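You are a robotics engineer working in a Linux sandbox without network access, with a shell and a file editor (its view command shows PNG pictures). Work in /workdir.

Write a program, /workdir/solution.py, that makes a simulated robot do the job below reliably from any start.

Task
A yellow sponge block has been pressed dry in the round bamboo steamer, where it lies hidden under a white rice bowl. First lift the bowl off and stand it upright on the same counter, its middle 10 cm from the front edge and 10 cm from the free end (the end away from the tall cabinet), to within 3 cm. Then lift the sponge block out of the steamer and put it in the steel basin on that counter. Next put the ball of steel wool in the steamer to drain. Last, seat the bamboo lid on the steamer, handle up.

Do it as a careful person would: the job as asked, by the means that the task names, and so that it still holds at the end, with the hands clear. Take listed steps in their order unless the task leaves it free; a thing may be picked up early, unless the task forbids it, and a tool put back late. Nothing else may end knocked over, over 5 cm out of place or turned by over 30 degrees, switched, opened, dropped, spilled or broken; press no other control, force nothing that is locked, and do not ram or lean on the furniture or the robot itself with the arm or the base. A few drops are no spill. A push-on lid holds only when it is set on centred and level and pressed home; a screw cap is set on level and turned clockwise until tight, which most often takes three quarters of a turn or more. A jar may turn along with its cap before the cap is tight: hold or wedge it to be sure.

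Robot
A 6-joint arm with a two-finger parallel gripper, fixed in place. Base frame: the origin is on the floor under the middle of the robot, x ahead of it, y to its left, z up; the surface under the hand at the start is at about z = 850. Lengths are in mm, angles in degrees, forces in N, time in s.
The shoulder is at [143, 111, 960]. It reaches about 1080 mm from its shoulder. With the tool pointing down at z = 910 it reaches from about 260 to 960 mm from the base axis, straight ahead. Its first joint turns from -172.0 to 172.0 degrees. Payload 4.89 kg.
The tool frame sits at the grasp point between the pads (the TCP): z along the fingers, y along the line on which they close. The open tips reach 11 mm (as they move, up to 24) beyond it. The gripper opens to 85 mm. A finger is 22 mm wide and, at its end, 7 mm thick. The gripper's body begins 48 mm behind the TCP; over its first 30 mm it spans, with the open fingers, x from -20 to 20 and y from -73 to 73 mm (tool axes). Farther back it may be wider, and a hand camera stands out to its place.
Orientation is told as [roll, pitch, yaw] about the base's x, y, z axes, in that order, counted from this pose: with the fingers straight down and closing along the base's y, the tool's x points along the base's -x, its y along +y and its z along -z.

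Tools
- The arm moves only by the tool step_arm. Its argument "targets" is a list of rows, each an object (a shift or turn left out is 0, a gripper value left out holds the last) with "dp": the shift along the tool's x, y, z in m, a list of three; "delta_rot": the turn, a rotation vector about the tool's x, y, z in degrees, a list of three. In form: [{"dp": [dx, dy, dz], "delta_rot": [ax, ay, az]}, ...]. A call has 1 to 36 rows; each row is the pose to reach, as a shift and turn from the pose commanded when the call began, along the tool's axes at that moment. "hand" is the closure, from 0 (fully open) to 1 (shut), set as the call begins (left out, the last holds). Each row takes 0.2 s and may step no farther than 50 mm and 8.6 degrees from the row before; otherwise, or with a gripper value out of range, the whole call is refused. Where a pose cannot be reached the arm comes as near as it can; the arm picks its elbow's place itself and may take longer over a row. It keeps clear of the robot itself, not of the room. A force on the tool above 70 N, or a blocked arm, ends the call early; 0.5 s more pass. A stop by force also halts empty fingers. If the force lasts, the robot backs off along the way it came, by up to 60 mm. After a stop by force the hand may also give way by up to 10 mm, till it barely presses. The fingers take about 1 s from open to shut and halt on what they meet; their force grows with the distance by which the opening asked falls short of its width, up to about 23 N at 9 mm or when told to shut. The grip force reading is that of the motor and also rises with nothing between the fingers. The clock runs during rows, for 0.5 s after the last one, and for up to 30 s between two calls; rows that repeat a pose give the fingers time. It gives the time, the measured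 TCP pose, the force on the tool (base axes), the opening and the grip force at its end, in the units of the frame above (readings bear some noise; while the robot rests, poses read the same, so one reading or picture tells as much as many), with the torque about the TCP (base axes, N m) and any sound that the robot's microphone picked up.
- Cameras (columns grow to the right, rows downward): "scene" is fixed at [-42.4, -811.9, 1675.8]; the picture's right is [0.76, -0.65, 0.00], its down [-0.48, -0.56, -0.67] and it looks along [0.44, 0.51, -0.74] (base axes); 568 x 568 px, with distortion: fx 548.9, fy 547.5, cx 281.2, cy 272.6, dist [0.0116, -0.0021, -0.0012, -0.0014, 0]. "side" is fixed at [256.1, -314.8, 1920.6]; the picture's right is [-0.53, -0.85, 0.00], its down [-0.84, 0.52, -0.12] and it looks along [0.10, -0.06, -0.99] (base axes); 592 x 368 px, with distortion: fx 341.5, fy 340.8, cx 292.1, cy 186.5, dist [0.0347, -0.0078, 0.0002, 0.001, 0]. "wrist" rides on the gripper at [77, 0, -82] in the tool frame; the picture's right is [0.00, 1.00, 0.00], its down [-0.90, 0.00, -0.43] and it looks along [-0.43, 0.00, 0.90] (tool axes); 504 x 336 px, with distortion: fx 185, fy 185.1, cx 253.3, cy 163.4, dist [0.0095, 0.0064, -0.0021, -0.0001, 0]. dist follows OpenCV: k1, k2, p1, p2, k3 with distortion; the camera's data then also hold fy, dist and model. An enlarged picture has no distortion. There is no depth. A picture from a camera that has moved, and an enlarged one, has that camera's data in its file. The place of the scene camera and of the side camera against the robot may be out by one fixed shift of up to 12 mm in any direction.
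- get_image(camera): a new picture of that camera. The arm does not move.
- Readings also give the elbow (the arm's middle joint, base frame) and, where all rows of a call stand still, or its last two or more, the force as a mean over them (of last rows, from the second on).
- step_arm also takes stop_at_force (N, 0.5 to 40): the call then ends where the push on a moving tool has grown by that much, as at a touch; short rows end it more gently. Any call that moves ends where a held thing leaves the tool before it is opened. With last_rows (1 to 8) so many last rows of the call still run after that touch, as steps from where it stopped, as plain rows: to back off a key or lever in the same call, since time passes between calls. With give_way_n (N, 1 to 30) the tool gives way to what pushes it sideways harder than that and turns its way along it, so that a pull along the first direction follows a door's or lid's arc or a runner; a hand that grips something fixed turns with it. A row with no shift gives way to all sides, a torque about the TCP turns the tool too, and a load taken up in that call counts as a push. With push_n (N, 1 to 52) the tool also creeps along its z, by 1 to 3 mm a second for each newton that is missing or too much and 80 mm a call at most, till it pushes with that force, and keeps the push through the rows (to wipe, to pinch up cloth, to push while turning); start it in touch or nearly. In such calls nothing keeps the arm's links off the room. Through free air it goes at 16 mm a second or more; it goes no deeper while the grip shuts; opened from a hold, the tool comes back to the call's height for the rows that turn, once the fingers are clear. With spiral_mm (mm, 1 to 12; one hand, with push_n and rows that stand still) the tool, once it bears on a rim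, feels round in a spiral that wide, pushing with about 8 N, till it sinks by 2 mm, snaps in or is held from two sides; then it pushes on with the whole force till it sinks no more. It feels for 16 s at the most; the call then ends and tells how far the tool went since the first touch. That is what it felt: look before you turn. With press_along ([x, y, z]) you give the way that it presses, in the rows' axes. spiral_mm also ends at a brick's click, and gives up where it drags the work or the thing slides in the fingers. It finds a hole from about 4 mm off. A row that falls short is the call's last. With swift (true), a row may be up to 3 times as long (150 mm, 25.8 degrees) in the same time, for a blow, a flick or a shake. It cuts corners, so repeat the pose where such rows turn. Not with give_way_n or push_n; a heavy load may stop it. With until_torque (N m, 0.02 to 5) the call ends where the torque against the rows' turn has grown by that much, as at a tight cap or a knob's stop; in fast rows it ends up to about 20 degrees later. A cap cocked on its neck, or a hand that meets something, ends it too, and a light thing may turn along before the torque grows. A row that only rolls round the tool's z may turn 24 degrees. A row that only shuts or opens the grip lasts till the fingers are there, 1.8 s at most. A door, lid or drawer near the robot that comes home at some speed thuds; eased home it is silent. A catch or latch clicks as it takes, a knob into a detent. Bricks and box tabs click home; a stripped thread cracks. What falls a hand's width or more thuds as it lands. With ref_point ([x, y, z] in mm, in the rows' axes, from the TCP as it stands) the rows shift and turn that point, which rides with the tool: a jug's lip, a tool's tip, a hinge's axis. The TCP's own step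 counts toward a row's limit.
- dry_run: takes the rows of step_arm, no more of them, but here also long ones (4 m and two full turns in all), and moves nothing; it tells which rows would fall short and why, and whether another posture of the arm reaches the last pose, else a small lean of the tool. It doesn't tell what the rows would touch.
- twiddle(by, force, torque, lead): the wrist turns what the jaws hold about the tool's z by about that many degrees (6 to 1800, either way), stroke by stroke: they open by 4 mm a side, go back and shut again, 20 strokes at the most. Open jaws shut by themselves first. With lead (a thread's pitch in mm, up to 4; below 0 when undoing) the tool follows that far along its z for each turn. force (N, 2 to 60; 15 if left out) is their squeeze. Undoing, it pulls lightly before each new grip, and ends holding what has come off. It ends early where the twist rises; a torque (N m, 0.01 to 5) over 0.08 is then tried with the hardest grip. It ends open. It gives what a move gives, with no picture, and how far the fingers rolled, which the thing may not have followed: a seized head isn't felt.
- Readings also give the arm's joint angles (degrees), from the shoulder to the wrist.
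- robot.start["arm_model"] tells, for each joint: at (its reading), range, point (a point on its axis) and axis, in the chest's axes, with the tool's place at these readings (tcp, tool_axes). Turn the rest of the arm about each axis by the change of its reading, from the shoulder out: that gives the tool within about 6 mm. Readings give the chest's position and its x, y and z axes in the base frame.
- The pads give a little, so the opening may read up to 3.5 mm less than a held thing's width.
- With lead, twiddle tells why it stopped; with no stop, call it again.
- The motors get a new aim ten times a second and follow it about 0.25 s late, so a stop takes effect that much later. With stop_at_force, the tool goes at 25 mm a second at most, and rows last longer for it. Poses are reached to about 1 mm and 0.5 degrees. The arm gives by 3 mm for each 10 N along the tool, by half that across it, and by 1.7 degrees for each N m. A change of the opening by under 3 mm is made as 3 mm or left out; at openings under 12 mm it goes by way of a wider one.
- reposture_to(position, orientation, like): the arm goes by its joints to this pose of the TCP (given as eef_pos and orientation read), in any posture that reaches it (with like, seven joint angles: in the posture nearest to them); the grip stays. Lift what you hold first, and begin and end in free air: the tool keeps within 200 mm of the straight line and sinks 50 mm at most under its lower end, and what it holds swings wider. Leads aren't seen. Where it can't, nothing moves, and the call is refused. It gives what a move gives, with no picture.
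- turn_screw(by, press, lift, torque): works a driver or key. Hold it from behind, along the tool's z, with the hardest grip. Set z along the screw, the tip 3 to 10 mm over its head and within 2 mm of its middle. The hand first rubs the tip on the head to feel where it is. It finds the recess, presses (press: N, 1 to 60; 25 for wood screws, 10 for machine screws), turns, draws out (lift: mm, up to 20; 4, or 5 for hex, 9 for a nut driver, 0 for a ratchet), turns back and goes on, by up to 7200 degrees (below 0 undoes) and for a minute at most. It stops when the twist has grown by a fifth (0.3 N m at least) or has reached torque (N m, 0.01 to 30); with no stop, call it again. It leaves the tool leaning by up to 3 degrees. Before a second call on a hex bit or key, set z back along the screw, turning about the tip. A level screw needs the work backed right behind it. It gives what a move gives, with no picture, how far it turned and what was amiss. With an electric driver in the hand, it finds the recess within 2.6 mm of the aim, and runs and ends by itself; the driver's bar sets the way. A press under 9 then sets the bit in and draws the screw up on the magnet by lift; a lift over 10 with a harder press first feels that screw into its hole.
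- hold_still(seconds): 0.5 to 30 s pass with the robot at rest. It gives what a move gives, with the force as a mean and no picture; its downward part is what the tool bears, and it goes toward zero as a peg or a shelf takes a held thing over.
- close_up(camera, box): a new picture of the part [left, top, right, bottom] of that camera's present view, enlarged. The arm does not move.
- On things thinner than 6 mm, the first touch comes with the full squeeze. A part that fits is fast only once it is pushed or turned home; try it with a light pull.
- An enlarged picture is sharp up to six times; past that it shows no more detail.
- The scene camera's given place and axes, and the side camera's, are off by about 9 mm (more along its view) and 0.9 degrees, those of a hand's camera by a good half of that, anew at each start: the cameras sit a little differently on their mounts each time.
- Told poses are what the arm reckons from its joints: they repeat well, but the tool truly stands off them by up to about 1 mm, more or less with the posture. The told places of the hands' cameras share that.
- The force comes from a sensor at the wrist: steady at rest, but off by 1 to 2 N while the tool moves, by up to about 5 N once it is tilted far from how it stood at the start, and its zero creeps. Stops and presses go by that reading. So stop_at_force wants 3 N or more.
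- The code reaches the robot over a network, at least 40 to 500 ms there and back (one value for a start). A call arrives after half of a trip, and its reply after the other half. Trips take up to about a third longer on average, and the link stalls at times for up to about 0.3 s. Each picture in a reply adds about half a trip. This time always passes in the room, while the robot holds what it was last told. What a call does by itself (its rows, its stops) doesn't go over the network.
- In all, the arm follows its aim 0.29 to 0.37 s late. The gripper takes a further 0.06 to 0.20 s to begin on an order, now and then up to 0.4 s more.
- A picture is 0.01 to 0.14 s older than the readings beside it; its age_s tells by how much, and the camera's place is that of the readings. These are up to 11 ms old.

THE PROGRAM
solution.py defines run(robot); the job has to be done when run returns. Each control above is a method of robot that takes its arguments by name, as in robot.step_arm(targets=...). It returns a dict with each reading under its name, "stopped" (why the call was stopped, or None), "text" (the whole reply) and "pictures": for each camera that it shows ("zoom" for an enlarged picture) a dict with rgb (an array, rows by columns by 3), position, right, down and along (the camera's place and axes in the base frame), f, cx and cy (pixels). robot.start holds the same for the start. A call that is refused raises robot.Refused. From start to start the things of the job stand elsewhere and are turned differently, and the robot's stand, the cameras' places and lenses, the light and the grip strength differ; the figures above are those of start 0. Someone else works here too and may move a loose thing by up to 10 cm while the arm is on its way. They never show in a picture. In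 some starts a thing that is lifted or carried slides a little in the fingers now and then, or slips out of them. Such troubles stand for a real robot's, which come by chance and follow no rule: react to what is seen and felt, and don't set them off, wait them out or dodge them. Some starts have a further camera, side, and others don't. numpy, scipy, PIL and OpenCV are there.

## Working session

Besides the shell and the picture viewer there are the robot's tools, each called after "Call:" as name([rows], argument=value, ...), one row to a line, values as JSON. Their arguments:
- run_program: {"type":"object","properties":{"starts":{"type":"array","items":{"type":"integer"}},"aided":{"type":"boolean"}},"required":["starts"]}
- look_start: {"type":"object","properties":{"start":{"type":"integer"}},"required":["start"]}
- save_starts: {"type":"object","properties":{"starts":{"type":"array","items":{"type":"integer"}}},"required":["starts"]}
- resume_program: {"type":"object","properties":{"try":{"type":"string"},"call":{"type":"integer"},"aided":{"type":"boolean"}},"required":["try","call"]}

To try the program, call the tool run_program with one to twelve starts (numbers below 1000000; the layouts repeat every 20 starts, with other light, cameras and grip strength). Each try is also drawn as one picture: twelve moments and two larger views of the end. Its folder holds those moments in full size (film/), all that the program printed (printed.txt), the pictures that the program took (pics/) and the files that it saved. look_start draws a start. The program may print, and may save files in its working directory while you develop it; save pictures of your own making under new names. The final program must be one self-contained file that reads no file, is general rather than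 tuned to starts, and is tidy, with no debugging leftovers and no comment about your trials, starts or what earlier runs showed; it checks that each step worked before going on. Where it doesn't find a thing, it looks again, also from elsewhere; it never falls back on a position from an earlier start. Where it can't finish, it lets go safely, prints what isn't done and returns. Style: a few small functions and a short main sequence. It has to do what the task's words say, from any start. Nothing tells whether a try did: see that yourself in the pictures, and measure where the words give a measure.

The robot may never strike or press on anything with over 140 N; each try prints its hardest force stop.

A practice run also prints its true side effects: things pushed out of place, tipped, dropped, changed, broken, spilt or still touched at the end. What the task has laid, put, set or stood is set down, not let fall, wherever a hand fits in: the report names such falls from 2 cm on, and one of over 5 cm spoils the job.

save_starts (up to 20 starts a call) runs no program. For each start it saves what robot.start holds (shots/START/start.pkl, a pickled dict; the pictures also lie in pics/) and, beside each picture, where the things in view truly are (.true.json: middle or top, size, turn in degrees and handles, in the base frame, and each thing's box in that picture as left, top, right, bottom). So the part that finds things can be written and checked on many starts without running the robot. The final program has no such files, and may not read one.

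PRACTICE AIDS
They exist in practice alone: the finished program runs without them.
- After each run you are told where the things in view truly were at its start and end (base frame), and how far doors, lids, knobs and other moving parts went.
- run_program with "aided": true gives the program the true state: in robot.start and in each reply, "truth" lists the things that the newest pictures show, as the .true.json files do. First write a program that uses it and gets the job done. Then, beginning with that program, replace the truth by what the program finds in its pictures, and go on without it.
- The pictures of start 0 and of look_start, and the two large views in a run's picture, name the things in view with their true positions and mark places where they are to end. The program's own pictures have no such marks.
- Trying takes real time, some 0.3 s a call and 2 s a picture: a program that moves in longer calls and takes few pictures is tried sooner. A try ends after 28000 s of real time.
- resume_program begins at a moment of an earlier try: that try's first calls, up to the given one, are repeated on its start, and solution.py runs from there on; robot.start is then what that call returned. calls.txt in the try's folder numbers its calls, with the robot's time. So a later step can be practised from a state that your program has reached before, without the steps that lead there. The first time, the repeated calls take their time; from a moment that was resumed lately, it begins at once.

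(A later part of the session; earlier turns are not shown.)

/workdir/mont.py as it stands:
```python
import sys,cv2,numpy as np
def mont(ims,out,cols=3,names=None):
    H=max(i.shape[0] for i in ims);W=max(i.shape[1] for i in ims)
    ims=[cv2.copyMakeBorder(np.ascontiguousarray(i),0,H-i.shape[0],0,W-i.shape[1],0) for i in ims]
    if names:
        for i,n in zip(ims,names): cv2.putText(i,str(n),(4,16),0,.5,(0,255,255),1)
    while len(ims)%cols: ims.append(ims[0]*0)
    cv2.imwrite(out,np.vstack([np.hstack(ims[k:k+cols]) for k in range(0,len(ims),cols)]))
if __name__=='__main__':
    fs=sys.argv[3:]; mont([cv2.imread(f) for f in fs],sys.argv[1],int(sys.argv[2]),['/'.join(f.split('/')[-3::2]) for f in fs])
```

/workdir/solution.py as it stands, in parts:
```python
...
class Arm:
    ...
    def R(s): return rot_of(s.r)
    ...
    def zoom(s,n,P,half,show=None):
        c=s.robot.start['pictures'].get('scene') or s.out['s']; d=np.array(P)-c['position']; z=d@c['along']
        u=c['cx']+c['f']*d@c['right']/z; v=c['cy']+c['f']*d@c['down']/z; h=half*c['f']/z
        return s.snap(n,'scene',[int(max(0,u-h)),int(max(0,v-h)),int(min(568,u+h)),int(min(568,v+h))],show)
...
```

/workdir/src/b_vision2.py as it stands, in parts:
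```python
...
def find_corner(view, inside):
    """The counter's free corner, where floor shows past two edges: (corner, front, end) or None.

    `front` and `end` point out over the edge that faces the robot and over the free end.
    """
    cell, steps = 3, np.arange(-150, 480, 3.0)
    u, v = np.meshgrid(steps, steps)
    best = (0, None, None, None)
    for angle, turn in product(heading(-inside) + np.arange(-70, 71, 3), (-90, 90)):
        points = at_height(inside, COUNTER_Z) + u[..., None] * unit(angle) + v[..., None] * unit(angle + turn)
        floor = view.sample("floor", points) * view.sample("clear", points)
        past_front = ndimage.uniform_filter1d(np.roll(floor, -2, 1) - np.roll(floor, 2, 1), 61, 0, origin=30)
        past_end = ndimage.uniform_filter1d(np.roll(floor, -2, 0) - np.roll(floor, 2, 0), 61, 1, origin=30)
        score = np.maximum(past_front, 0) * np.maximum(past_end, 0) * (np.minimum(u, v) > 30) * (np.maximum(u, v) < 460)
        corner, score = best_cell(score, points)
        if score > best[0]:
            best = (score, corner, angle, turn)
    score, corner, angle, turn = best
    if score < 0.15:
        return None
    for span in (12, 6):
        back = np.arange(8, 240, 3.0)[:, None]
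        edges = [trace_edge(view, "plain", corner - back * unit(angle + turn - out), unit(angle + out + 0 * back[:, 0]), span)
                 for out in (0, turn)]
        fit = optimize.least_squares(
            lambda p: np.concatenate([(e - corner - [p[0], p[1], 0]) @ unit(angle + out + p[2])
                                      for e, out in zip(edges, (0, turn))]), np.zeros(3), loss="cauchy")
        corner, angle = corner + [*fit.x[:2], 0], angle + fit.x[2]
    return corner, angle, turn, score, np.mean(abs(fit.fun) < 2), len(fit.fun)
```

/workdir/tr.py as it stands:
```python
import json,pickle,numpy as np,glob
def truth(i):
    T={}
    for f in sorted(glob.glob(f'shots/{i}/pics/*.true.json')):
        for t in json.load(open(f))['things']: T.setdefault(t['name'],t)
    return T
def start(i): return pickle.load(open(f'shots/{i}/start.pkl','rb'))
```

```bash
cd /workdir && rm src/* && cat > src/a_head.py <<'EOF'
"""Bowl off the steamer, sponge into the basin, steel wool into the steamer, lid on.

Lengths are in mm and angles in degrees, in the base frame unless said otherwise.
"""
from collections import namedtuple
from itertools import product

import cv2
import numpy as np
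from scipy import ndimage, optimize, signal
from scipy.spatial.transform import Rotation

UP = np.array([0.0, 0.0, 1.0])
COUNTER_Z, COUNTER_DEPTH, COUNTER_WIDTH = 850.0, 600.0, 430.0
HOVER_Z, HIGH_Z = 1070.0, 1230.0
ARM_ROOT, ARM_REACH, HAND_LENGTH = np.array([60.0, 0.0, 960.0]), 900.0, 242.0
ATTEMPTS = 5

# Round things: the outline's radius and height, the height of the surface that carries what is
# put in or on them, the picture layer that shows them, and how far over the counter they may stand.
Shape = namedtuple("Shape", "radius height floor layer feet")
SHAPES = {"bowl": Shape(61.0, 52.0, 8.0, "light", (0, 48)),
          "lid": Shape(100.0, 30.0, 32.0, "yellow", (0, 63)),
          "steamer": Shape(100.0, 69.0, 19.0, "yellow", (0,)),
          "basin": Shape(85.0, 53.0, 7.0, "light", (0,))}
SPONGE_HEIGHT, WOOL_HEIGHT, WOOL_RADIUS = 29.0, 31.0, 35.0
BOWL_LEAN = 21.0

# The openings before and in the grip, the TCP's height over the thing's centre, and in carrying.
Grip = namedtuple("Grip", "opening closed height carry_z")
GRIPS = {"bowl": Grip(40, 0, -2, 1000), "sponge": Grip(80, 42, 24, 990),
         "wool": Grip(85, 33, 26, 985), "lid": Grip(38, 0, 36, 1012)}

# The centre is that of a round thing's outline, or of a soft thing's underside.
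Thing = namedtuple("Thing", "centre axis angle", defaults=(UP, 0.0))


class Trouble(Exception):
    """A step did not go as planned."""


# ---------------------------------------------------------------- geometry

def unit(angle):
    """Level unit vectors with these headings."""
    a = np.radians(angle)
    return np.stack([np.cos(a), np.sin(a), np.zeros_like(a)], -1)


def heading(vector):
    return np.degrees(np.arctan2(vector[1], vector[0]))


def at_height(point, z):
    return np.array([point[0], point[1], z])


def apart(points, other):
    """Distance as seen from above."""
    return np.linalg.norm((points - other)[..., :2], axis=-1)


def tilt(axis):
    return np.degrees(np.arccos(min(axis[2], 1)))


def grid(centre, half, cell):
    """A level square of points around a centre; x grows with the column and y with the row."""
    steps = np.arange(-(half // cell), half // cell + 1) * cell
    x, y = np.meshgrid(steps, steps)
    return centre + np.stack([x, y, 0 * x], -1)


def turned(vector):
    return Rotation.from_rotvec(vector, degrees=True).as_matrix()


def turn_between(axes, other):
    """The rotation vector, in the first axes, that leads to the other."""
    return Rotation.from_matrix(axes.T @ other).as_rotvec(degrees=True)


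def tool_axes(yaw, lean=0.0, toward=0.0):
    """Fingers down, hand camera facing `yaw`, the wrist leant toward the heading `toward`."""
    return turned(lean * unit(toward + 90)) @ turned(yaw * UP) @ np.diag([-1.0, 1.0, -1.0])


def finger_corners(width, side, margin=0.0):
    """Corners of one finger and its links in the tool frame, in four sections from tip to root."""
    half = width / 2
    tip = np.sqrt(57 ** 2 - (half - 6) ** 2) - 33
    sections = [(11, half, half + 7, tip + margin), (11, half, half + 13, tip - 36),
                (20, half / 2, half + 31, tip - 52), (20, 0, max(half + 31, 60), -78)]
    return np.array([[(sx * (x + margin), side * y, z) for sx in (-1, 1) for y in (inner - margin, outer + margin)]
                     for x, inner, outer, z in sections])


def hand_outline(width):
    """Points on the fingers, the camera, the gripper's body and the wrist, in the tool frame."""
    fingers = [finger_corners(width, side) for side in (-1, 1)]
    boxes = [*product((60, 80, 100), (-25, 0, 25), (-65, -100)), *product([-65], (-35, 35), (-80, -130))]
    wrist = [60 * unit(np.arange(0, 360, 20.0)) + z * UP for z in (-130, -400)]
    return np.vstack([np.linspace(f[:-1], f[1:], 8).reshape(-1, 3) for f in fingers] + [boxes] + wrist)


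EOF
cat > src/b_vision.py <<'EOF'
# ---------------------------------------------------------------- seeing

class View:
    """A picture with its camera's geometry and the colour layers that the finders use."""

    def __init__(self, picture, mount=np.zeros(6)):
        self.picture = picture
        self.origin, self.axes = camera_pose(picture, mount)
        rgb = picture["rgb"].astype(np.float32) + 4
        tint = np.log(cv2.GaussianBlur(rgb, (0, 0), 1.0))
        tint -= tint[..., 1:2]
        lit = tint[rgb[..., 1] > np.percentile(rgb[..., 1], 30)]
        grey = np.median(lit[lit[:, 2] >= np.median(lit[:, 2])], axis=0)
        rgb /= np.exp(grey) * np.median(rgb[..., 1])
        red, warm = (tint - grey)[..., 0], (grey - tint)[..., 2]
        self.layers = {
            "light": rgb.mean(-1),
            "plain": rgb @ np.float32([-1, 1, 1]),
            "yellow": 3 * rgb @ np.float32([-0.25, 1, -0.75]),
            "bamboo": (warm > 0.25) & (red > 0) & (red < 0.42),
            "floor": red > 0.45,
            "green": (red < -0.25) & (warm > 0.2),
            "foam": (red < 0.42) & (warm > 0.95),
            "clear": np.ones(red.shape, np.uint8)}

    def project(self, points):
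        local = (points - self.origin) @ self.axes
        x, y = (np.clip(local[..., i] / np.maximum(local[..., 2], 1e-3), -20, 20) for i in (0, 1))
        k1, k2, p1, p2 = self.picture.get("dist", np.zeros(4))[:4]
        r2 = np.minimum(x * x + y * y, 4)
        gain = 1 + k1 * r2 + k2 * r2 * r2
        x, y = x * gain + 2 * p1 * x * y + p2 * (r2 + 2 * x * x), y * gain + 2 * p2 * x * y + p1 * (r2 + 2 * y * y)
        f = self.picture["f"]
        return np.stack([self.picture["cx"] + f * x, self.picture["cy"] + self.picture.get("fy", f) * y], -1)

    def sample(self, layer, points):
        """The layer's values where these points (rows x columns x 3) appear."""
        border = cv2.BORDER_CONSTANT if layer == "clear" else cv2.BORDER_REPLICATE
        return cv2.remap(np.float32(self.layers[layer]), np.float32(self.project(points)), None,
                         cv2.INTER_LINEAR, borderMode=border)

    def hide(self, corners):
        """Leave out the part of the picture that a body with these corners covers."""
        outline = cv2.convexHull(np.int32(self.project(corners).reshape(-1, 2)))
        cv2.fillConvexPoly(self.layers["clear"], outline, 0)


def camera_pose(picture, mount):
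    """The camera's place and axes, corrected by a shift and turn in its own frame."""
    told = np.column_stack([picture["right"], picture["down"], picture["along"]])
    return picture["position"] + told @ mount[:3], told @ turned(mount[3:])


def disc_mean(image, inner, outer):
    """Mean over a ring (radii in cells) around every cell."""
    r = apart(grid(np.zeros(3), outer, 1), 0)
    ring = (r >= inner) & (r <= outer)
    return signal.fftconvolve(image, ring / ring.sum(), "same")


def best_cell(score, points):
    cell = np.unravel_index(np.argmax(score), score.shape)
    return score[cell], points[cell]


def circle_votes(view, shape, points):
    """For each point of a 2 mm grid, the share of a circle around it that runs along an edge."""
    plan = view.sample(shape.layer, points)
    slope = ndimage.gaussian_filter(plan, 1, (0, 1)) + 1j * ndimage.gaussian_filter(plan, 1, (1, 0))
    edges = slope ** 2 / (abs(slope) ** 2 + 0.012 ** 2) * view.sample("clear", points)
    offset = grid(np.zeros(3), shape.radius + 8, 2) @ [1, 1j, 0]
    ring = np.exp(-((abs(offset) - shape.radius) / 2.5) ** 2)
    return signal.fftconvolve(edges, ring * np.exp(-2j * np.angle(offset)) / ring.sum(), "same").real


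def trace_edge(view, layer, points, outward, span):
    """Move each point, by up to `span` along `outward`, onto the steepest fall of the layer."""
    steps = np.arange(-span - 2, span + 2.1, 0.25)
    lines = points[:, None] + steps[:, None] * outward[..., None, :]
    fall = -ndimage.gaussian_filter1d(view.sample(layer, lines), 3, order=1, mode="nearest")
    peak = fall.argmax(1)
    good = (view.sample("clear", lines).min(1) > 0.9) & (abs(steps[peak]) < span)
    good &= fall.max(1) > 0.25 * np.median(fall.max(1))
    return lines[np.arange(len(lines)), peak][good]


def fit_circle(view, shape, centre, axis=UP, level=True):
    """Refine an outline of known size, and its tilt unless it is level: (share that fits, thing)."""
    def moved(p):
        tilted = axis if level else axis + [p[3] / 100, p[4] / 100, 0]
        return centre + p[:3], tilted / np.linalg.norm(tilted)

    def misses(p):
        middle, normal = moved(p)
        hits = view.origin + rays * (((middle - view.origin) @ normal) / (rays @ normal))[:, None]
        return np.linalg.norm(hits - middle, axis=1) - shape.radius

    for span in (12, 6, 4):
        spokes = unit(np.arange(0, 360, 2.0))
        spokes -= np.outer(spokes @ axis, axis)
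        spokes /= np.linalg.norm(spokes, axis=1, keepdims=True)
        rays = trace_edge(view, shape.layer, centre + shape.radius * spokes, spokes, span) - view.origin
        if len(rays) < 30:
            return 0.0, None
        fit = optimize.least_squares(misses, np.zeros(3 if level else 5), loss="cauchy", f_scale=span / 6)
        centre, axis = moved(fit.x)
    return np.sum(abs(fit.fun) < 1.5) / len(spokes), Thing(centre, axis)


def find_round(view, name, near, reach, feet=None):
    """A level round thing within reach of a place, or None."""
    shape, found = SHAPES[name], []
    for foot in feet or shape.feet:
        points = grid(at_height(near, COUNTER_Z + foot + shape.height), reach + shape.radius + 8, 2)
        found.append(best_cell(circle_votes(view, shape, points) * (apart(points, near) <= reach), points))
    votes, centre = max(found, key=lambda pair: pair[0])
    if votes < 0.45:
        return None
    if name == "basin":  # its mirror images would mislead the fit
        return Thing(centre)
    share, thing = fit_circle(view, shape, centre)
    return thing if share > 0.35 and abs(thing.centre[2] - centre[2]) < 12 else None


def find_bamboo_ring(view):
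    """Roughly where a picture of the whole workplace shows the steamer, or None."""
    points = grid((COUNTER_Z + 55) * UP, 1000, 5)
    bamboo = view.sample("bamboo", points) * view.sample("clear", points)
    ring = disc_mean(bamboo, 16, 20) - disc_mean(bamboo, 25, 29)
    score, place = best_cell(ring * (1 - disc_mean(bamboo, 0, 8)), points)
    return place if score > 0.25 else None


def find_handle(view, lid):
    """The heading of the lid's handle, which shows as a light ridge between shadows."""
    def ridge(angle):
        along, across = np.meshgrid(np.arange(-15, 15.1, 1.0), np.arange(-11, 11.1, 0.5))
        points = lid.centre + 18 * lid.axis + along[..., None] * unit(angle) + across[..., None] * unit(angle + 90)
        profile = np.log(view.sample("light", points)).mean(1)
        return np.convolve(profile, np.repeat([-1, 0, 1, 0, -1], [6, 4, 12, 4, 6]), "valid").max()

    angles = np.arange(0.0, 180.0, 2.0)
    return angles[ndimage.gaussian_filter1d([ridge(a) for a in angles], 2, mode="wrap").argmax()]


def find_sponge(view, near, reach):
    """The sponge, lying at the height of `near`, with the heading of its long side; or None."""
    points = grid(near + SPONGE_HEIGHT * UP, reach + 60, 1)
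    for layers in (["green"], ["green", "foam"]):
        mask = sum(view.sample(layer, points) for layer in layers) * view.sample("clear", points) > 0.5
        labels, count = ndimage.label(ndimage.binary_opening(mask, iterations=3))
        if count:
            blob = points[labels == np.bincount(labels[labels > 0]).argmax()]
            middle, (length, width), angle = cv2.minAreaRect(np.float32(blob[:, :2]))
            if length < width:
                length, width, angle = width, length, angle + 90
            if 70 < length < 115 and 45 < width < 80 and len(blob) > 0.7 * length * width:
                return Thing(at_height(middle, near[2]), UP, angle)
    return None


def find_wool(view, near, reach, allowed):
    """The steel wool, a round patch that is rough in every direction, at the height of `near`; or None."""
    points = grid(near + 0.55 * WOOL_HEIGHT * UP, reach + 60, 1.5)
    plan = np.log(view.sample("light", points))
    plan -= ndimage.gaussian_filter(plan, 4)
    gx, gy = ndimage.gaussian_filter(plan, 0.8, (0, 1)), ndimage.gaussian_filter(plan, 0.8, (1, 0))
    xx, xy, yy = (ndimage.gaussian_filter(g, 2.5) for g in (gx * gx, gx * gy, gy * gy))
    rough = np.sqrt(np.maximum(xx + yy - np.hypot(xx - yy, 2 * xy), 0))
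    usable = view.sample("clear", points) * (1 - view.sample("bamboo", points))
    rough = np.log(np.minimum(rough, 0.12) * usable + 0.015)
    cells = WOOL_RADIUS / 1.5
    inner, outer = disc_mean(rough, 0, cells), disc_mean(rough, cells + 7, cells + 14)
    score = (inner - outer) * allowed(points) * (apart(points, near) <= reach)
    contrast, middle = best_cell(score, points)
    if contrast < 0.62:
        return None
    patch = rough > (inner + outer).flat[score.argmax()] / 2
    for _ in range(3):
        middle = points[patch & (apart(points, middle) < WOOL_RADIUS + 14)].mean(0)
    return Thing(at_height(middle, near[2]))


def find_corner(view, inside):
    """The counter's free corner, where floor shows past two edges: (corner, front, end) or None.

    `front` and `end` are the headings out over the edge that faces the robot and over the free end.
    """
    def guess(front, turn):
        points = at_height(inside, COUNTER_Z) + u[..., None] * unit(front) + v[..., None] * unit(front + turn)
        floor = view.sample("floor", points) * view.sample("clear", points)
        score = (np.minimum(u, v) > 30) & (np.maximum(u, v) < 460)
        for across in (0, 1):
            step = np.roll(floor, -2, across) - np.roll(floor, 2, across)
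            score = score * np.maximum(ndimage.uniform_filter1d(step, 61, 1 - across, origin=30), 0)
        return *best_cell(score, points), front, turn

    def misses(p):
        return np.concatenate([(edge - corner - [p[0], p[1], 0]) @ unit(front + out + p[2])
                               for out, edge in edges.items()])

    u, v = np.meshgrid(*2 * [np.arange(-150, 480, 3.0)])
    guesses = [guess(*pair) for pair in product(heading(-inside) + np.arange(-70, 71, 3), (-90, 90))]
    score, corner, front, turn = max(guesses, key=lambda found: found[0])
    if score < 0.3:
        return None
    back = np.arange(8, 240, 3.0)[:, None]
    for span in (12, 6):
        edges = {out: trace_edge(view, "plain", corner - back * unit(front + turn - out), unit(front + out), span)
                 for out in (0, turn)}
        if min(map(len, edges.values())) < 20:
            return None
        fit = optimize.least_squares(misses, np.zeros(3), loss="cauchy")
        corner, front = corner + [*fit.x[:2], 0], front + fit.x[2]
    return corner, front, front + turn


def fit_mount(sightings):
    """How the hand camera sits, from (view, centre) of the steamer's rim all round; None if they disagree."""
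    rim = at_height(sightings[0][1], COUNTER_Z + SHAPES["steamer"].height)

    def misses(p):
        errors = []
        for view, centre in sightings:
            origin, axes = camera_pose(view.picture, p[:6])
            seen = origin + (1 + p[8] / 100) * axes @ ((centre - view.origin) @ view.axes)
            errors.append((seen - rim - [p[6], p[7], 0]) / [0.5, 0.5, 1.5])
        return np.concatenate([*errors, p[:3] / 6, p[3:6] / 0.4, p[8:] / 0.4])

    fit = optimize.least_squares(misses, np.zeros(9))
    return fit.x[:6] if np.abs(fit.fun[:3 * len(sightings)]).max() < 2 else None


EOF
cat > src/c_hand.py <<'EOF'
# ---------------------------------------------------------------- the hand and the workplace

class Hand:
    """The gripper with its camera and its newest readings."""

    def __init__(self, robot):
        self.robot, self.mount = robot, np.zeros(6)
        self.taken_at = None  # the pose in which the present load was gripped
        self.note(robot.start)

    def note(self, reading):
        self.place, self.width, self.squeeze = np.array(reading["eef_pos"]), reading["width"], reading["finger_force"]
        self.axes = Rotation.from_euler("xyz", reading["orientation"], degrees=True).as_matrix() @ tool_axes(0)

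    def holds(self):
        return self.width > 2 and self.squeeze > 1.5

    def move(self, place, axes=None, step=30, **options):
        """Go smoothly and straight to a pose; True if a touch ended the move."""
        shift = (place - self.place) @ self.axes
        turn = turn_between(self.axes, self.axes if axes is None else axes)
        count = int(np.clip(max(np.linalg.norm(shift) / step, np.linalg.norm(turn) / 5.4) + 1, 2, 35))
        times = np.minimum(np.arange(1, count + 2) / count, 1)
        rows = [{"dp": (share * shift / 1000).tolist(), "delta_rot": (share * turn).tolist()}
                for share in times ** 2 * (3 - 2 * times)]
        reading = self.robot.step_arm(targets=rows, **options)
        self.note(reading)
        if "as was asked" in (reading["stopped"] or ""):
            return True
        if reading["stopped"] or np.linalg.norm(place - self.place) > 15:
            raise Trouble(reading["stopped"] or "the arm fell short")
        if self.taken_at and not self.holds():
            raise Trouble("the fingers are empty")
        return False

    def travel(self, place, axes=None):
        """Move to a pose, rising first if it lies well above the hand."""
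        if place[2] > self.place[2] + 30:
            self.move(at_height(self.place, min(place[2], max(self.place[2], HOVER_Z))))
        self.move(place, axes)

    def feel(self, place):
        """Move slowly toward a place; True if a touch ended the move."""
        return self.move(place, step=3, stop_at_force=4)

    def grip(self, width):
        self.note(self.robot.step_arm(targets=4 * [{"dp": [0, 0, 0]}], hand=1 - width / 85))

    def look(self):
        view = View(self.robot.get_image(camera="wrist")["pictures"]["wrist"], self.mount)
        for side, section in product((-1, 1), range(3)):
            view.hide(self.place + finger_corners(self.width, side, 4)[section:section + 2] @ self.axes.T)
        return view


class Site:
    """The counter, and where the things on it were last seen."""

    def __init__(self, corner, front, end):
        self.corner, self.front, self.end, self.things = corner, front, end, {}
        self.facing = front + 180

    def point(self, from_front, from_end):
        return self.corner - from_front * unit(self.front) - from_end * unit(self.end)

    def room_behind(self, points):
        """Distance to the wall at the back of the counter."""
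        return COUNTER_DEPTH - (self.corner - points) @ unit(self.front)

    def covers(self, points):
        from_end = (self.corner - points) @ unit(self.end)
        return (abs(self.room_behind(points) - COUNTER_DEPTH / 2) < COUNTER_DEPTH / 2 - 15) & (abs(from_end - 260) < 250)

    def rounds(self, but=None):
        return [(name, shape, self.things[name].centre) for name, shape in SHAPES.items()
                if name in self.things and name != but]

    def ground(self, point):
        """The place under a point on which a small thing would lie."""
        floors = [centre[2] - shape.height + shape.floor for _, shape, centre in self.rounds()
                  if apart(point, centre) < shape.radius - 10]
        return at_height(point, max(floors, default=COUNTER_Z))

    def clearance(self, name, place, axes):
        """The least room that the wall, the other things and the arm's reach leave a hand in this pose."""
        points = place + hand_outline(GRIPS[name].opening) @ axes.T
        gaps = [self.room_behind(points), [ARM_REACH + 20 - np.linalg.norm(place - HAND_LENGTH * axes[:, 2] - ARM_ROOT)]]
        for other, shape, centre in self.rounds(but=name):
            beside = apart(points, centre) - shape.radius
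            if apart(place, centre) < shape.radius and other != "lid":
                beside = abs(beside + 4.5) - 4.5
            gaps.append(np.maximum(beside, points[:, 2] - centre[2] - (12 if other == "lid" else 2)))
        return np.concatenate(gaps).min()


EOF
cat > src/d_find.py <<'EOF'
# ---------------------------------------------------------------- finding

def room_views(hand):
    """Views of the workplace, from one place after another."""
    bearing = heading(hand.place)
    for swing in (0, -35, 35, 0):
        yield View(hand.robot.get_image(camera="scene")["pictures"]["scene"])
        hand.travel(at_height(400 * unit(bearing + swing), HIGH_Z), tool_axes(bearing + swing))
        yield hand.look()


def calibrate(hand, near):
    """Look at the steamer from several sides to learn how the hand camera sits; the rim's centre or None."""
    bearing, sightings, hand.mount = heading(near), [], np.zeros(6)
    for swing, ahead, z in ((0, -30, HIGH_Z), (75, 25, HOVER_Z), (0, 25, HOVER_Z), (-75, 25, HOVER_Z)):
        hand.travel(at_height(near + ahead * unit(bearing + swing), z), tool_axes(bearing + swing))
        view = hand.look()
        rim = find_round(view, "steamer", near, 140, feet=(-12, -4, 4, 12))
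        if not rim:
            return None
        near = rim.centre
        sightings.append((view, near))
    mount = fit_mount(sightings)
    if mount is None:
        return None
    hand.mount = mount
    return near


def survey(hand):
    """Find the steamer, and from there the counter that it stands on."""
    for view in room_views(hand):
        rough = find_bamboo_ring(view)
        steamer = None if rough is None else calibrate(hand, rough)
        if steamer is None:
            continue
        for aside in (0, -100, 100):
            bearing = heading(steamer)
            hand.travel(at_height(steamer - 30 * unit(bearing) + aside * unit(bearing + 90), HIGH_Z), tool_axes(bearing))
            corner = find_corner(hand.look(), steamer)
            if corner:
                site = Site(*corner)
                site.things["steamer"] = Thing(steamer)
                return site
    raise Trouble("the steamer and the counter's corner were not found")


def sight(view, site, name, near, reach):
    """Look in a view for a thing within reach of a place, and remember where it is."""
    if name in SHAPES:
        thing = find_round(view, name, near, reach)
        if thing and name == "lid":
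            thing = thing._replace(angle=find_handle(view, thing))
    else:
        find = find_sponge if name == "sponge" else partial(find_wool, allowed=site.covers)
        thing = find(view, site.ground(near), reach)
        if thing and abs(site.ground(thing.centre)[2] - thing.centre[2]) > 3:
            thing = find(view, site.ground(thing.centre), 40)
    if thing:
        site.things[name] = thing
    return thing


def hover(hand, site, point, z):
    """Look down from over a point, or from as near to it as the wall and the arm's reach allow."""
    spot = at_height(point, z) + max(140 - site.room_behind(point), 0) * unit(site.front)
    limit = np.sqrt(ARM_REACH ** 2 - (z + HAND_LENGTH - ARM_ROOT[2]) ** 2)
    spot -= max(apart(spot, ARM_ROOT) - limit, 0) * unit(heading(spot - ARM_ROOT))
    hand.travel(spot, tool_axes(site.facing))
    return hand.look()


def search(hand, site, name):
    """Look over the whole counter for a thing, from one place after another."""
    for lookout in ((300, 200), (120, 150), (400, 80), (400, 300), (150, 300)):
        view = hover(hand, site, site.point(*lookout), HIGH_Z)
        middle = site.point(COUNTER_DEPTH / 2, COUNTER_WIDTH / 2)
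        for other in SHAPES:
            if other != name and other not in site.things:
                sight(view, site, other, middle, 380)
        if sight(view, site, name, middle, 380):
            return
    raise Trouble(f"the {name} was not found")


def locate(hand, site, name):
    """Hover over a thing and see where it is now."""
    for _ in range(ATTEMPTS):
        if name not in site.things:
            search(hand, site, name)
        last = site.things.pop(name).centre
        view = hover(hand, site, last, HOVER_Z)
        thing = sight(view, site, name, last, 130)
        if thing and apart(thing.centre, last) < 40:
            return thing
    raise Trouble(f"the {name} was not seen clearly")


EOF
cat > src/e_task.py <<'EOF'
# ---------------------------------------------------------------- handling

def grasp_pose(site, name):
    """Of the poses in which the fingers hold a thing well, the plainest that has room."""
    thing, turns = site.things[name], np.arange(-90, 91, 15)
    place = thing.centre + GRIPS[name].height * UP
    if name == "bowl":
        poses = [(place + (SHAPES[name].radius - 3.5) * unit(site.end + turn),
                  tool_axes(site.facing + turn, BOWL_LEAN, site.end + turn)) for turn in turns]
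    else:
        if name != "wool":
            middle = (site.end - site.front) / 3
            turns = [(thing.angle - site.facing - middle + 90) % 180 - 90 + middle]
        poses = [(place, tool_axes(site.facing + turn, lean, site.front + turn))
                 for turn, lean in product(turns, (0, 12, 24))]
    return max(poses, key=lambda pose: min(site.clearance(name, *pose), 15)
               - np.linalg.norm(turn_between(tool_axes(site.facing), pose[1])) / 30)


def close_in(hand, site, name):
    """Bring the open fingers just short of a thing that lies still; the place at which to grip it."""
    for _ in range(ATTEMPTS):
        thing = locate(hand, site, name)
        place, axes = grasp_pose(site, name)
        hand.move(hand.place, axes, hand=1 - GRIPS[name].opening / 85)
        hand.move(place - 70 * axes[:, 2], axes)
        again = sight(hand.look(), site, name, thing.centre, 120)
        if again and apart(again.centre, thing.centre) < 7:
            return at_height(place + again.centre - thing.centre, place[2])
    raise Trouble(f"the {name} does not lie still")


def pick(hand, site, name):
    place = close_in(hand, site, name)
    hand.feel(place)
    if np.linalg.norm(hand.place - place) > 8:
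        raise Trouble("the fingers met something on the way down")
    hand.grip(GRIPS[name].closed)
    hand.taken_at = hand.place, hand.axes
    hand.move(at_height(hand.place, GRIPS[name].carry_z), step=15)


def release(hand, name):
    """Open the fingers and draw them back along their length."""
    hand.taken_at = None
    hand.grip(GRIPS[name].opening)
    hand.move(hand.place - 70 * hand.axes[:, 2], step=15)


def put_back(hand, name):
    """Set down, where it was taken, whatever the fingers still hold."""
    try:
        hand.note(hand.robot.hold_still(seconds=0.5))
        if hand.taken_at and hand.holds():
            place, axes = hand.taken_at
            hand.move(at_height(hand.place, GRIPS[name].carry_z))
            hand.move(at_height(place, hand.place[2]), axes)
            hand.feel(place - 5 * UP)
    except (Trouble, hand.robot.Refused):
        pass
    release(hand, name)


def lower(hand, place):
    """Feel down to where the load should touch; raise if it meets something much higher."""
    hand.feel(place - 8 * UP)
    if hand.place[2] > place[2] + 25:
        raise Trouble("something is in the way")


def in_hand(hand, name, known):
    """See how a round thing sits in the fingers, given how it sat before; both in the tool frame."""
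    centre, axis = hand.place + hand.axes @ known.centre, hand.axes @ known.axis
    share, thing = fit_circle(hand.look(), SHAPES[name], centre, axis, level=False)
    if share < 0.3:
        return known
    return Thing((thing.centre - hand.place) @ hand.axes, thing.axis @ hand.axes)


def level_pose(held, axes, centre):
    """The pose, as near to these axes as may be, that holds a round thing level at a centre."""
    axis = axes @ held.axis
    if tilt(axis) > 1.5:
        axes = turned(-tilt(axis) * unit(heading(axis) + 90)) @ axes
    return centre - axes @ held.centre, axes


def carry(hand, name, held, axes, centre):
    """Carry a round thing level to over a centre; (how it sits now, the pose that sets it there)."""
    for _ in range(2):
        place, axes = level_pose(held, axes, centre)
        hand.move(at_height(place, GRIPS[name].carry_z), axes, step=20)
        held = in_hand(hand, name, held)
    return held, *level_pose(held, axes, centre)


def as_gripped(hand, thing):
    place, axes = hand.taken_at
    return Thing((thing.centre - place) @ axes, thing.axis @ axes)


# ---------------------------------------------------------------- the steps

def stand_bowl(hand, site):
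    """Stand the bowl on its spot, or a little beside it where that keeps it clear of its neighbours."""
    goal = at_height(site.point(100, 100), COUNTER_Z + SHAPES["bowl"].height)
    pick(hand, site, "bowl")
    spots = grid(goal, 12, 2)
    gaps = [apart(spots, centre) - shape.radius - SHAPES["bowl"].radius for _, shape, centre in site.rounds(but="bowl")]
    _, spot = best_cell(np.minimum(np.min(gaps, 0), 15) - apart(spots, goal) / 3, spots)
    held = as_gripped(hand, site.things["bowl"])
    _, place, axes = carry(hand, "bowl", held, tool_axes(site.facing, BOWL_LEAN, site.end), spot)
    hand.move(at_height(place, hand.place[2]), axes)
    lower(hand, place)
    release(hand, "bowl")
    site.things["bowl"] = Thing(spot)
    bowl = locate(hand, site, "bowl")
    return apart(bowl.centre, goal) < 23 and abs(bowl.centre[2] - goal[2]) < 8


def lay_in(hand, site, name, vessel):
    """Lay a soft thing in the middle of a vessel."""
    pick(hand, site, name)
    centre = site.things[vessel].centre
    for _ in range(ATTEMPTS):
        hand.move(at_height(centre, GRIPS[name].carry_z), tool_axes(site.facing), step=20)
        seen = sight(hand.look(), site, vessel, centre, 130)
        if not seen:
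            del site.things[vessel]
            raise Trouble(f"the {vessel} is not where it was")
        centre = seen.centre
        if apart(centre, hand.place) < 8:
            break
    else:
        raise Trouble(f"the {vessel} does not stand still")
    lower(hand, site.ground(centre) + (GRIPS[name].height + 9) * UP)
    release(hand, name)
    site.things[name] = Thing(site.ground(centre))
    return apart(locate(hand, site, name).centre, locate(hand, site, vessel).centre) < SHAPES[vessel].radius - 45


def seat_lid(hand, site):
    """Lower the lid onto the steamer, and let go only once it has sunk into the rim."""
    seat_z = COUNTER_Z + SHAPES["lid"].feet[1] + SHAPES["lid"].height
    steamer = locate(hand, site, "steamer").centre
    pick(hand, site, "lid")
    held, axes = as_gripped(hand, site.things["lid"]), hand.axes
    for nudge in [np.zeros(3), *(3 * unit(np.arange(0, 360, 60)))]:
        held, place, axes = carry(hand, "lid", held, axes, at_height(steamer + nudge, seat_z))
        hand.move(place + 14 * UP, axes, step=6, stop_at_force=4)
        hand.move(place + 10 * UP, axes, stop_at_force=4)
        hand.feel(place - 5 * UP)
        if hand.place[2] < place[2] + 2.5:
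            break
        hand.move(at_height(hand.place, GRIPS["lid"].carry_z), step=10)
    else:
        raise Trouble("it does not sink into the rim")
    release(hand, "lid")
    site.things["lid"] = Thing(at_height(steamer, seat_z))
    lid = locate(hand, site, "lid")
    return apart(lid.centre, steamer) < 5 and abs(lid.centre[2] - seat_z) < 4


def carry_out(hand, site, name, step, vessel):
    """Repeat a step until the pictures show it done."""
    for _ in range(ATTEMPTS):
        try:
            if vessel not in site.things:
                search(hand, site, vessel)
            if step(hand, site):
                return
            print(f"The {name} is not in its place yet.")
        except (Trouble, hand.robot.Refused) as trouble:
            print(f"Trouble with the {name}: {trouble}.")
            put_back(hand, name)
    raise Trouble(f"the {name} could not be put in its place")


STEPS = [("bowl", stand_bowl, "basin"),
         ("sponge", partial(lay_in, name="sponge", vessel="basin"), "basin"),
         ("wool", partial(lay_in, name="wool", vessel="steamer"), "steamer"),
         ("lid", seat_lid, "steamer")]


def run(robot):
    hand, steps = Hand(robot), list(STEPS)
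    try:
        site = survey(hand)
        site.things["sponge"] = site.things["bowl"] = site.things["steamer"]
        while steps:
            carry_out(hand, site, *steps[0])
            steps.pop(0)
    except (Trouble, robot.Refused) as trouble:
        print(f"Stopped: {trouble}. Not done: {', '.join(step[0] for step in steps)}.")
    else:
        print("All four steps are done.")
EOF
sed -i 's/^from itertools import product/from functools import partial\nfrom itertools import product/' src/a_head.py
cat > devtail.py <<'EOF'


# ---- development harness
import pickle, traceback
np.set_printoptions(precision=1, suppress=True, linewidth=200)
LOG = open('log.txt', 'w'); PICS = []; TRUE = {}
NAMES = dict(bowl='white rice bowl', lid='steamer lid', steamer='bamboo steamer', basin='steel basin', wool='steel scourer', sponge='sponge')
def log(*x): LOG.write(' '.join(map(str, x)) + '\n'); LOG.flush()
_print = print
def print(*x): _print(*x); log('PRINT', *x)
class Spy:
    def __init__(s, r): s.r = r; s.start = r.start; s.Refused = r.Refused; s.n = 0; s.last = r.start
    def __getattr__(s, k):
        def f(**kw):
            r = getattr(s.r, k)(**kw); s.n += 1
            for t in r.get('truth') or []: TRUE[t['name']] = t
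            if k == 'get_image':
                p = dict(list(r['pictures'].values())[0], truth=r.get('truth'), reading={q: s.last[q] for q in ('eef_pos', 'orientation', 'width')}, call=s.n, where=[f.name for f in traceback.extract_stack() if f.name in STACK])
                PICS.append(p); log(s.n, 'PIC', len(PICS) - 1, kw['camera'], '/'.join(p['where']))
            else:
                s.last = r
                log(s.n, f"t{r['clock']:.0f}", k[:4], len(kw.get('targets', [])), {a: round(b, 2) for a, b in kw.items() if a != 'targets'} or '', r['eef_pos'], r['orientation'], 'F', r['contact_force'], r['ft_torque'], 'w', r['width'], r['finger_force'], 'j7', r['joint angles'][-1], (r['stopped'] or '')[:50], r.get('heard') or '')
            return r
        return f
STACK = ('calibrate', 'survey', 'search', 'locate', 'close_in', 'in_hand', 'stand_bowl', 'lay_in', 'seat_lid')
def err(name, th):
    t = TRUE.get(NAMES[name])
    if th is None or t is None: return ''
    return f"err {th.centre[:2] - t['centre'][:2]} true {t['centre']} tilt {t.get('tilt')} yaw {t.get('yaw')}"
_sight = sight
def sight(view, site, name, near, reach):
    th = _sight(view, site, name, near, reach)
    log('    sight', name, reach, th and (th.centre, round(tilt(th.axis), 1), round(th.angle)), err(name, th)); return th
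_in_hand = in_hand
def in_hand(hand, name, known):
    h = _in_hand(hand, name, known); th = Thing(hand.place + hand.axes @ h.centre, hand.axes @ h.axis)
    log('    in_hand', name, 'FAILED' if h is known else '', h.centre, 'tilt', round(tilt(th.axis), 1), err(name, th)); return h
_grasp_pose = grasp_pose
def grasp_pose(site, name):
    p = _grasp_pose(site, name); log('    grasp', name, p[0], 'lean', round(tilt(-p[1][:, 2])), 'yaw', round(heading(-p[1][:, 0])), 'clear', round(site.clearance(name, *p))); return p
_run = run
def run(robot):
    H = {}
    _init = Hand.__init__
    def init(s, r): _init(s, r); H['h'] = s
    Hand.__init__ = init
    try: _run(Spy(robot))
    finally: pickle.dump(dict(pics=PICS, mount=H['h'].mount), open('out.pkl', 'wb'))
EOF
cat > build.sh <<'EOF'
#!/bin/bash
cd /workdir; cat src/*.py > solution.py; [ "$1" = dev ] && cat devtail.py >> solution.py; python -m pyflakes solution.py 2>/dev/null; python -c "import ast;ast.parse(open('solution.py').read())"; wc -l solution.py
EOF
chmod +x build.sh; ./build.sh dev
cat > dev.py <<'EOF'
import numpy as np,pickle,cv2,glob
from tr import *
from mont import mont
for f in sorted(glob.glob('src/*.py')): exec(open(f).read())
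NAMES = dict(bowl='white rice bowl', lid='steamer lid', steamer='bamboo steamer', basin='steel basin', wool='steel scourer', sponge='sponge')
def load(i,run='006'): return pickle.load(open(f'runs/{run}_start{i}/out.pkl','rb'))
def tt(p): return {t['name']:t for t in p['truth']}
def C(p,n): return np.array(tt(p)[NAMES.get(n,n)]['centre'])
def mk(p,mount=np.zeros(6)):
    r=p['reading']; R=Rotation.from_euler('xyz',r['orientation'],degrees=True).as_matrix()@np.diag([-1.,1,-1])
    v=View(p,mount)
    for s in (-1,1):
        for k in range(3): v.hide(np.array(r['eef_pos'])+finger_corners(r['width'],s,4)[k:k+2]@R.T)
    return v
def br(im): return (255*(im[:,:,::-1]/255)**.6).astype(np.uint8)
np.set_printoptions(precision=1,suppress=True,linewidth=200)
EOF
python - <<'EOF'
from dev import *
import time
for i in range(1,11):
    o=load(i); t=time.time()
    rough=find_bamboo_ring(View(start(i)['pictures']['scene'])); S=[]; near=rough
    for k in ('v1','c1','c2','c3'):
        v=mk(o[k]); r=find_round(v,'steamer',near,140,(-12,-4,4,12)); near=r.centre; S.append((v,near))
    m=fit_mount(S); c=find_corner(mk(o['v1'],m),near)
    top=np.array(truth(i)['top of the drawer unit']['top'])
    print(i,m,c[0]-top-300*unit(135)-215*unit(225),round(c[1],1),round(c[2],1),round(time.time()-t,1))
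EOF
```

```text
776 solution.py
1 [-2.   3.2  3.9  0.1  0.3  0. ] [4.  1.9 0. ] 135.1 225.1 0.7
2 [-6.2  2.4 -0.5 -0.2  0.  -0. ] [2.7 1.7 0. ] 135.0 225.0 0.7
3 [ 3.5 -2.1 -2.4 -0.6 -0.1 -0. ] [ 2.6 -1.5  0. ] 135.6 225.6 0.6
4 [-5.8  1.9  0.   0.3  0.2  0. ] [ 2.9 -2.1  0. ] 135.6 225.6 0.6
5 [  5.3  -1.6 -12.3  -0.4  -0.2  -0. ] [2.6 2.1 0. ] 135.0 225.0 0.6
6 [-1.6 -3.9 -2.9 -0.3  0.3  0. ] [ 3.6 -1.3  0. ] 135.4 225.4 0.7
7 [ 2.1  6.  -4.5 -0.3  0.4  0.1] [1.7 2.1 0. ] 134.8 224.8 0.7
8 [ -0.5  -3.5 -12.4  -0.    0.1   0. ] [2.2 2.2 0. ] 134.9 224.9 0.7
9 [ 1.3  2.7  2.3 -0.2 -0.3 -0. ] [2.4 2.8 0. ] 134.7 224.7 0.7
10 [-0.8  2.6 -0.  -0.1 -0.3 -0. ] [2.  3.2 0. ] 134.9 224.9 0.7
```

Call:
run_program(starts=[0,1,2,3], aided=true)

```text
start 0: the program ran to its end; ended at 182 s after 94 calls; force stops 0; side effects: none; picture: runs/008_start0/film.png
truly, at the start (base frame, mm): white rice bowl middle [370.0, -281.0, 924.0], turned 135.0 degrees; top of the drawer unit top [441.0, -436.0, 850.0], turned 135.0 degrees; sponge middle [370.0, -281.0, 882.0]; steel basin middle [349.0, -528.0, 877.0], turned 135.0 degrees; steel scourer middle [495.0, -723.0, 865.0]; bamboo steamer middle [370.0, -281.0, 886.0], turned 135.0 degrees; steamer lid middle [612.0, -456.0, 876.0], turned 13.0 degrees; kettle lid middle [746.0, -117.0, 1065.0], turned to -0.0 degrees (shut 0.0, open 82.0); kettle switch middle [641.0, -86.0, 888.0], turned to 0.0 degrees (shut 0.0, open 14.0); kettle middle [726.0, -137.0, 964.0], turned -135.0 degrees; kettle base middle [748.0, -115.0, 861.0], turned -135.0 degrees; kettle base plug middle [875.0, -423.0, 1100.0], turned -135.0 degrees; kettle base cord middle [853.0, -351.0, 906.0]
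truly, at the end (base frame, mm): white rice bowl middle [220.0, -376.0, 877.0], turned 106.0 degrees; top of the drawer unit top [441.0, -436.0, 850.0], turned 135.0 degrees; sponge middle [348.0, -529.0, 872.0]; steel basin middle [349.0, -528.0, 877.0], turned 135.0 degrees; steel scourer middle [362.0, -273.0, 881.0]; bamboo steamer middle [370.0, -281.0, 886.0], turned 135.0 degrees; steamer lid middle [371.0, -280.0, 939.0], turned 14.0 degrees; top drawer unit drawer middle [390.0, -383.0, 741.0], slid to 0.0 (shut 0.0, open 495.0); kettle switch middle [641.0, -86.0, 888.0], turned to 0.0 degrees (shut 0.0, open 14.0); kettle lid middle [746.0, -117.0, 1065.0], turned to -0.0 degrees (shut 0.0, open 82.0); kettle middle [726.0, -137.0, 964.0], turned -135.0 degrees
truly, parts that move: kettle lid turns from 0 (shut) to 82 (open) degrees: -0 at the start, -0 to -0 on the way, -0 at the end; kettle switch turns from 0 (shut) to 14 (open) degrees: 0 at the start, 0 to 0 on the way, 0 at the end; top drawer unit drawer slides from 0 (shut) to 495 (open) mm: 0 at the start, 0 to 0 on the way, 0 at the end; second drawer unit drawer slides from 0 (shut) to 495 (open) mm: 0 at the start, 0 to 0 on the way, 0 at the end; third drawer unit drawer slides from 0 (shut) to 495 (open) mm: 0 at the start, 0 to 0 on the way, 0 at the end
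All four steps are done.

start 1: the program ran to its end; ended at 177 s after 93 calls; force stops 0; side effects: none; picture: runs/008_start1/film.png
truly, at the start (base frame, mm): white rice bowl middle [342.0, -379.0, 924.0], turned 135.0 degrees; top of the drawer unit top [405.0, -542.0, 850.0], turned 135.0 degrees; sponge middle [342.0, -379.0, 882.0]; steel basin middle [321.0, -626.0, 877.0], turned 135.0 degrees; steel scourer middle [427.0, -728.0, 865.0]; bamboo steamer middle [342.0, -379.0, 886.0], turned 135.0 degrees; steamer lid middle [593.0, -577.0, 876.0], turned -53.0 degrees; kettle lid middle [711.0, -223.0, 1065.0], turned to -0.0 degrees (shut 0.0, open 82.0); kettle middle [691.0, -243.0, 964.0], turned -135.0 degrees; kettle switch middle [605.0, -192.0, 888.0], turned to 0.0 degrees (shut 0.0, open 14.0); kettle base plug middle [840.0, -529.0, 1100.0], turned -135.0 degrees
truly, at the end (base frame, mm): white rice bowl middle [186.0, -482.0, 877.0], turned 107.0 degrees; top of the drawer unit top [405.0, -542.0, 850.0], turned 135.0 degrees; sponge middle [322.0, -627.0, 872.0]; steel basin middle [321.0, -627.0, 877.0], turned 135.0 degrees; steel scourer middle [344.0, -380.0, 881.0]; bamboo steamer middle [342.0, -379.0, 886.0], turned 135.0 degrees; steamer lid middle [343.0, -380.0, 939.0], turned -52.0 degrees; top drawer unit drawer middle [354.0, -489.0, 741.0], slid to 0.0 (shut 0.0, open 495.0); kettle switch middle [605.0, -192.0, 888.0], turned to 0.0 degrees (shut 0.0, open 14.0); kettle lid middle [711.0, -223.0, 1065.0], turned to -0.0 degrees (shut 0.0, open 82.0); kettle middle [691.0, -243.0, 964.0], turned -135.0 degrees
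truly, parts that move: kettle lid turns from 0 (shut) to 82 (open) degrees: -0 at the start, -0 to -0 on the way, -0 at the end; kettle switch turns from 0 (shut) to 14 (open) degrees: 0 at the start, 0 to 0 on the way, 0 at the end; top drawer unit drawer slides from 0 (shut) to 495 (open) mm: 0 at the start, 0 to 0 on the way, 0 at the end; second drawer unit drawer slides from 0 (shut) to 495 (open) mm: 0 at the start, 0 to 0 on the way, 0 at the end; third drawer unit drawer slides from 0 (shut) to 495 (open) mm: 0 at the start, 0 to 0 on the way, 0 at the end
All four steps are done.

start 2: the program ran to its end; ended at 210 s after 93 calls; force stops 0; side effects: none; picture: runs/008_start2/film.png
truly, at the start (base frame, mm): white rice bowl middle [381.0, -340.0, 924.0], turned 135.0 degrees; top of the drawer unit top [405.0, -542.0, 850.0], turned 135.0 degrees; sponge middle [381.0, -340.0, 882.0]; steel basin middle [330.0, -614.0, 877.0], turned 41.0 degrees; steel scourer middle [424.0, -739.0, 865.0]; bamboo steamer middle [381.0, -340.0, 886.0], turned 135.0 degrees; steamer lid middle [607.0, -566.0, 876.0], turned 135.0 degrees
truly, at the end (base frame, mm): white rice bowl middle [185.0, -481.0, 877.0], turned 76.0 degrees; top of the drawer unit top [405.0, -542.0, 850.0], turned 135.0 degrees; sponge middle [330.0, -614.0, 871.0]; steel basin middle [330.0, -614.0, 877.0], turned 41.0 degrees; steel scourer middle [380.0, -339.0, 881.0]; bamboo steamer middle [381.0, -340.0, 886.0], turned 135.0 degrees; steamer lid middle [381.0, -339.0, 939.0], turned 136.0 degrees; kettle switch middle [605.0, -192.0, 888.0], turned to 0.0 degrees (shut 0.0, open 14.0); kettle lid middle [711.0, -223.0, 1065.0], turned to -0.0 degrees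 (shut 0.0, open 82.0); kettle middle [691.0, -243.0, 964.0], turned -135.0 degrees; top drawer unit drawer middle [354.0, -489.0, 741.0], slid to 0.0 (shut 0.0, open 495.0); kettle base middle [713.0, -221.0, 861.0], turned -135.0 degrees
truly, parts that move: kettle lid turns from 0 (shut) to 82 (open) degrees: -0 at the start, -0 to -0 on the way, -0 at the end; kettle switch turns from 0 (shut) to 14 (open) degrees: 0 at the start, 0 to 0 on the way, 0 at the end; top drawer unit drawer slides from 0 (shut) to 495 (open) mm: 0 at the start, 0 to 0 on the way, 0 at the end; second drawer unit drawer slides from 0 (shut) to 495 (open) mm: 0 at the start, 0 to 0 on the way, 0 at the end; third drawer unit drawer slides from 0 (shut) to 495 (open) mm: 0 at the start, 0 to 0 on the way, 0 at the end
All four steps are done.

start 3: the program ran to its end; ended at 196 s after 94 calls; force stops 0; side effects: none; picture: runs/008_start3/film.png
truly, at the start (base frame, mm): white rice bowl middle [381.0, -381.0, 924.0], turned 135.0 degrees; top of the drawer unit top [405.0, -542.0, 850.0], turned 135.0 degrees; sponge middle [381.0, -381.0, 882.0]; steel basin middle [332.0, -631.0, 877.0], turned -42.0 degrees; steel scourer middle [469.0, -738.0, 865.0]; bamboo steamer middle [381.0, -381.0, 886.0], turned 135.0 degrees; steamer lid middle [560.0, -542.0, 876.0], turned 36.0 degrees; kettle lid middle [711.0, -223.0, 1065.0], turned to -0.0 degrees (shut 0.0, open 82.0); kettle switch middle [605.0, -192.0, 888.0], turned to 0.0 degrees (shut 0.0, open 14.0); kettle middle [691.0, -243.0, 964.0], turned -135.0 degrees; kettle base middle [713.0, -221.0, 861.0], turned -135.0 degrees
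truly, at the end (base frame, mm): white rice bowl middle [181.0, -484.0, 877.0], turned 151.0 degrees; top of the drawer unit top [405.0, -542.0, 850.0], turned 135.0 degrees; sponge middle [332.0, -631.0, 871.0]; steel basin middle [332.0, -631.0, 877.0], turned -42.0 degrees; steel scourer middle [384.0, -384.0, 881.0]; bamboo steamer middle [381.0, -381.0, 886.0], turned 135.0 degrees; steamer lid middle [381.0, -383.0, 939.0], turned 36.0 degrees; kettle switch middle [605.0, -192.0, 888.0], turned to 0.0 degrees (shut 0.0, open 14.0); top drawer unit drawer middle [354.0, -489.0, 741.0], slid to 0.0 (shut 0.0, open 495.0); kettle lid middle [711.0, -223.0, 1065.0], turned to -0.0 degrees (shut 0.0, open 82.0); kettle middle [691.0, -243.0, 964.0], turned -135.0 degrees; kettle base middle [713.0, -221.0, 861.0], turned -135.0 degrees
truly, parts that move: kettle lid turns from 0 (shut) to 82 (open) degrees: -0 at the start, -0 to -0 on the way, -0 at the end; kettle switch turns from 0 (shut) to 14 (open) degrees: 0 at the start, 0 to 0 on the way, 0 at the end; top drawer unit drawer slides from 0 (shut) to 495 (open) mm: 0 at the start, 0 to 0 on the way, 0 at the end; second drawer unit drawer slides from 0 (shut) to 495 (open) mm: 0 at the start, 0 to 0 on the way, 0 at the end; third drawer unit drawer slides from 0 (shut) to 495 (open) mm: 0 at the start, 0 to 0 on the way, 0 at the end
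All four steps are done.
```

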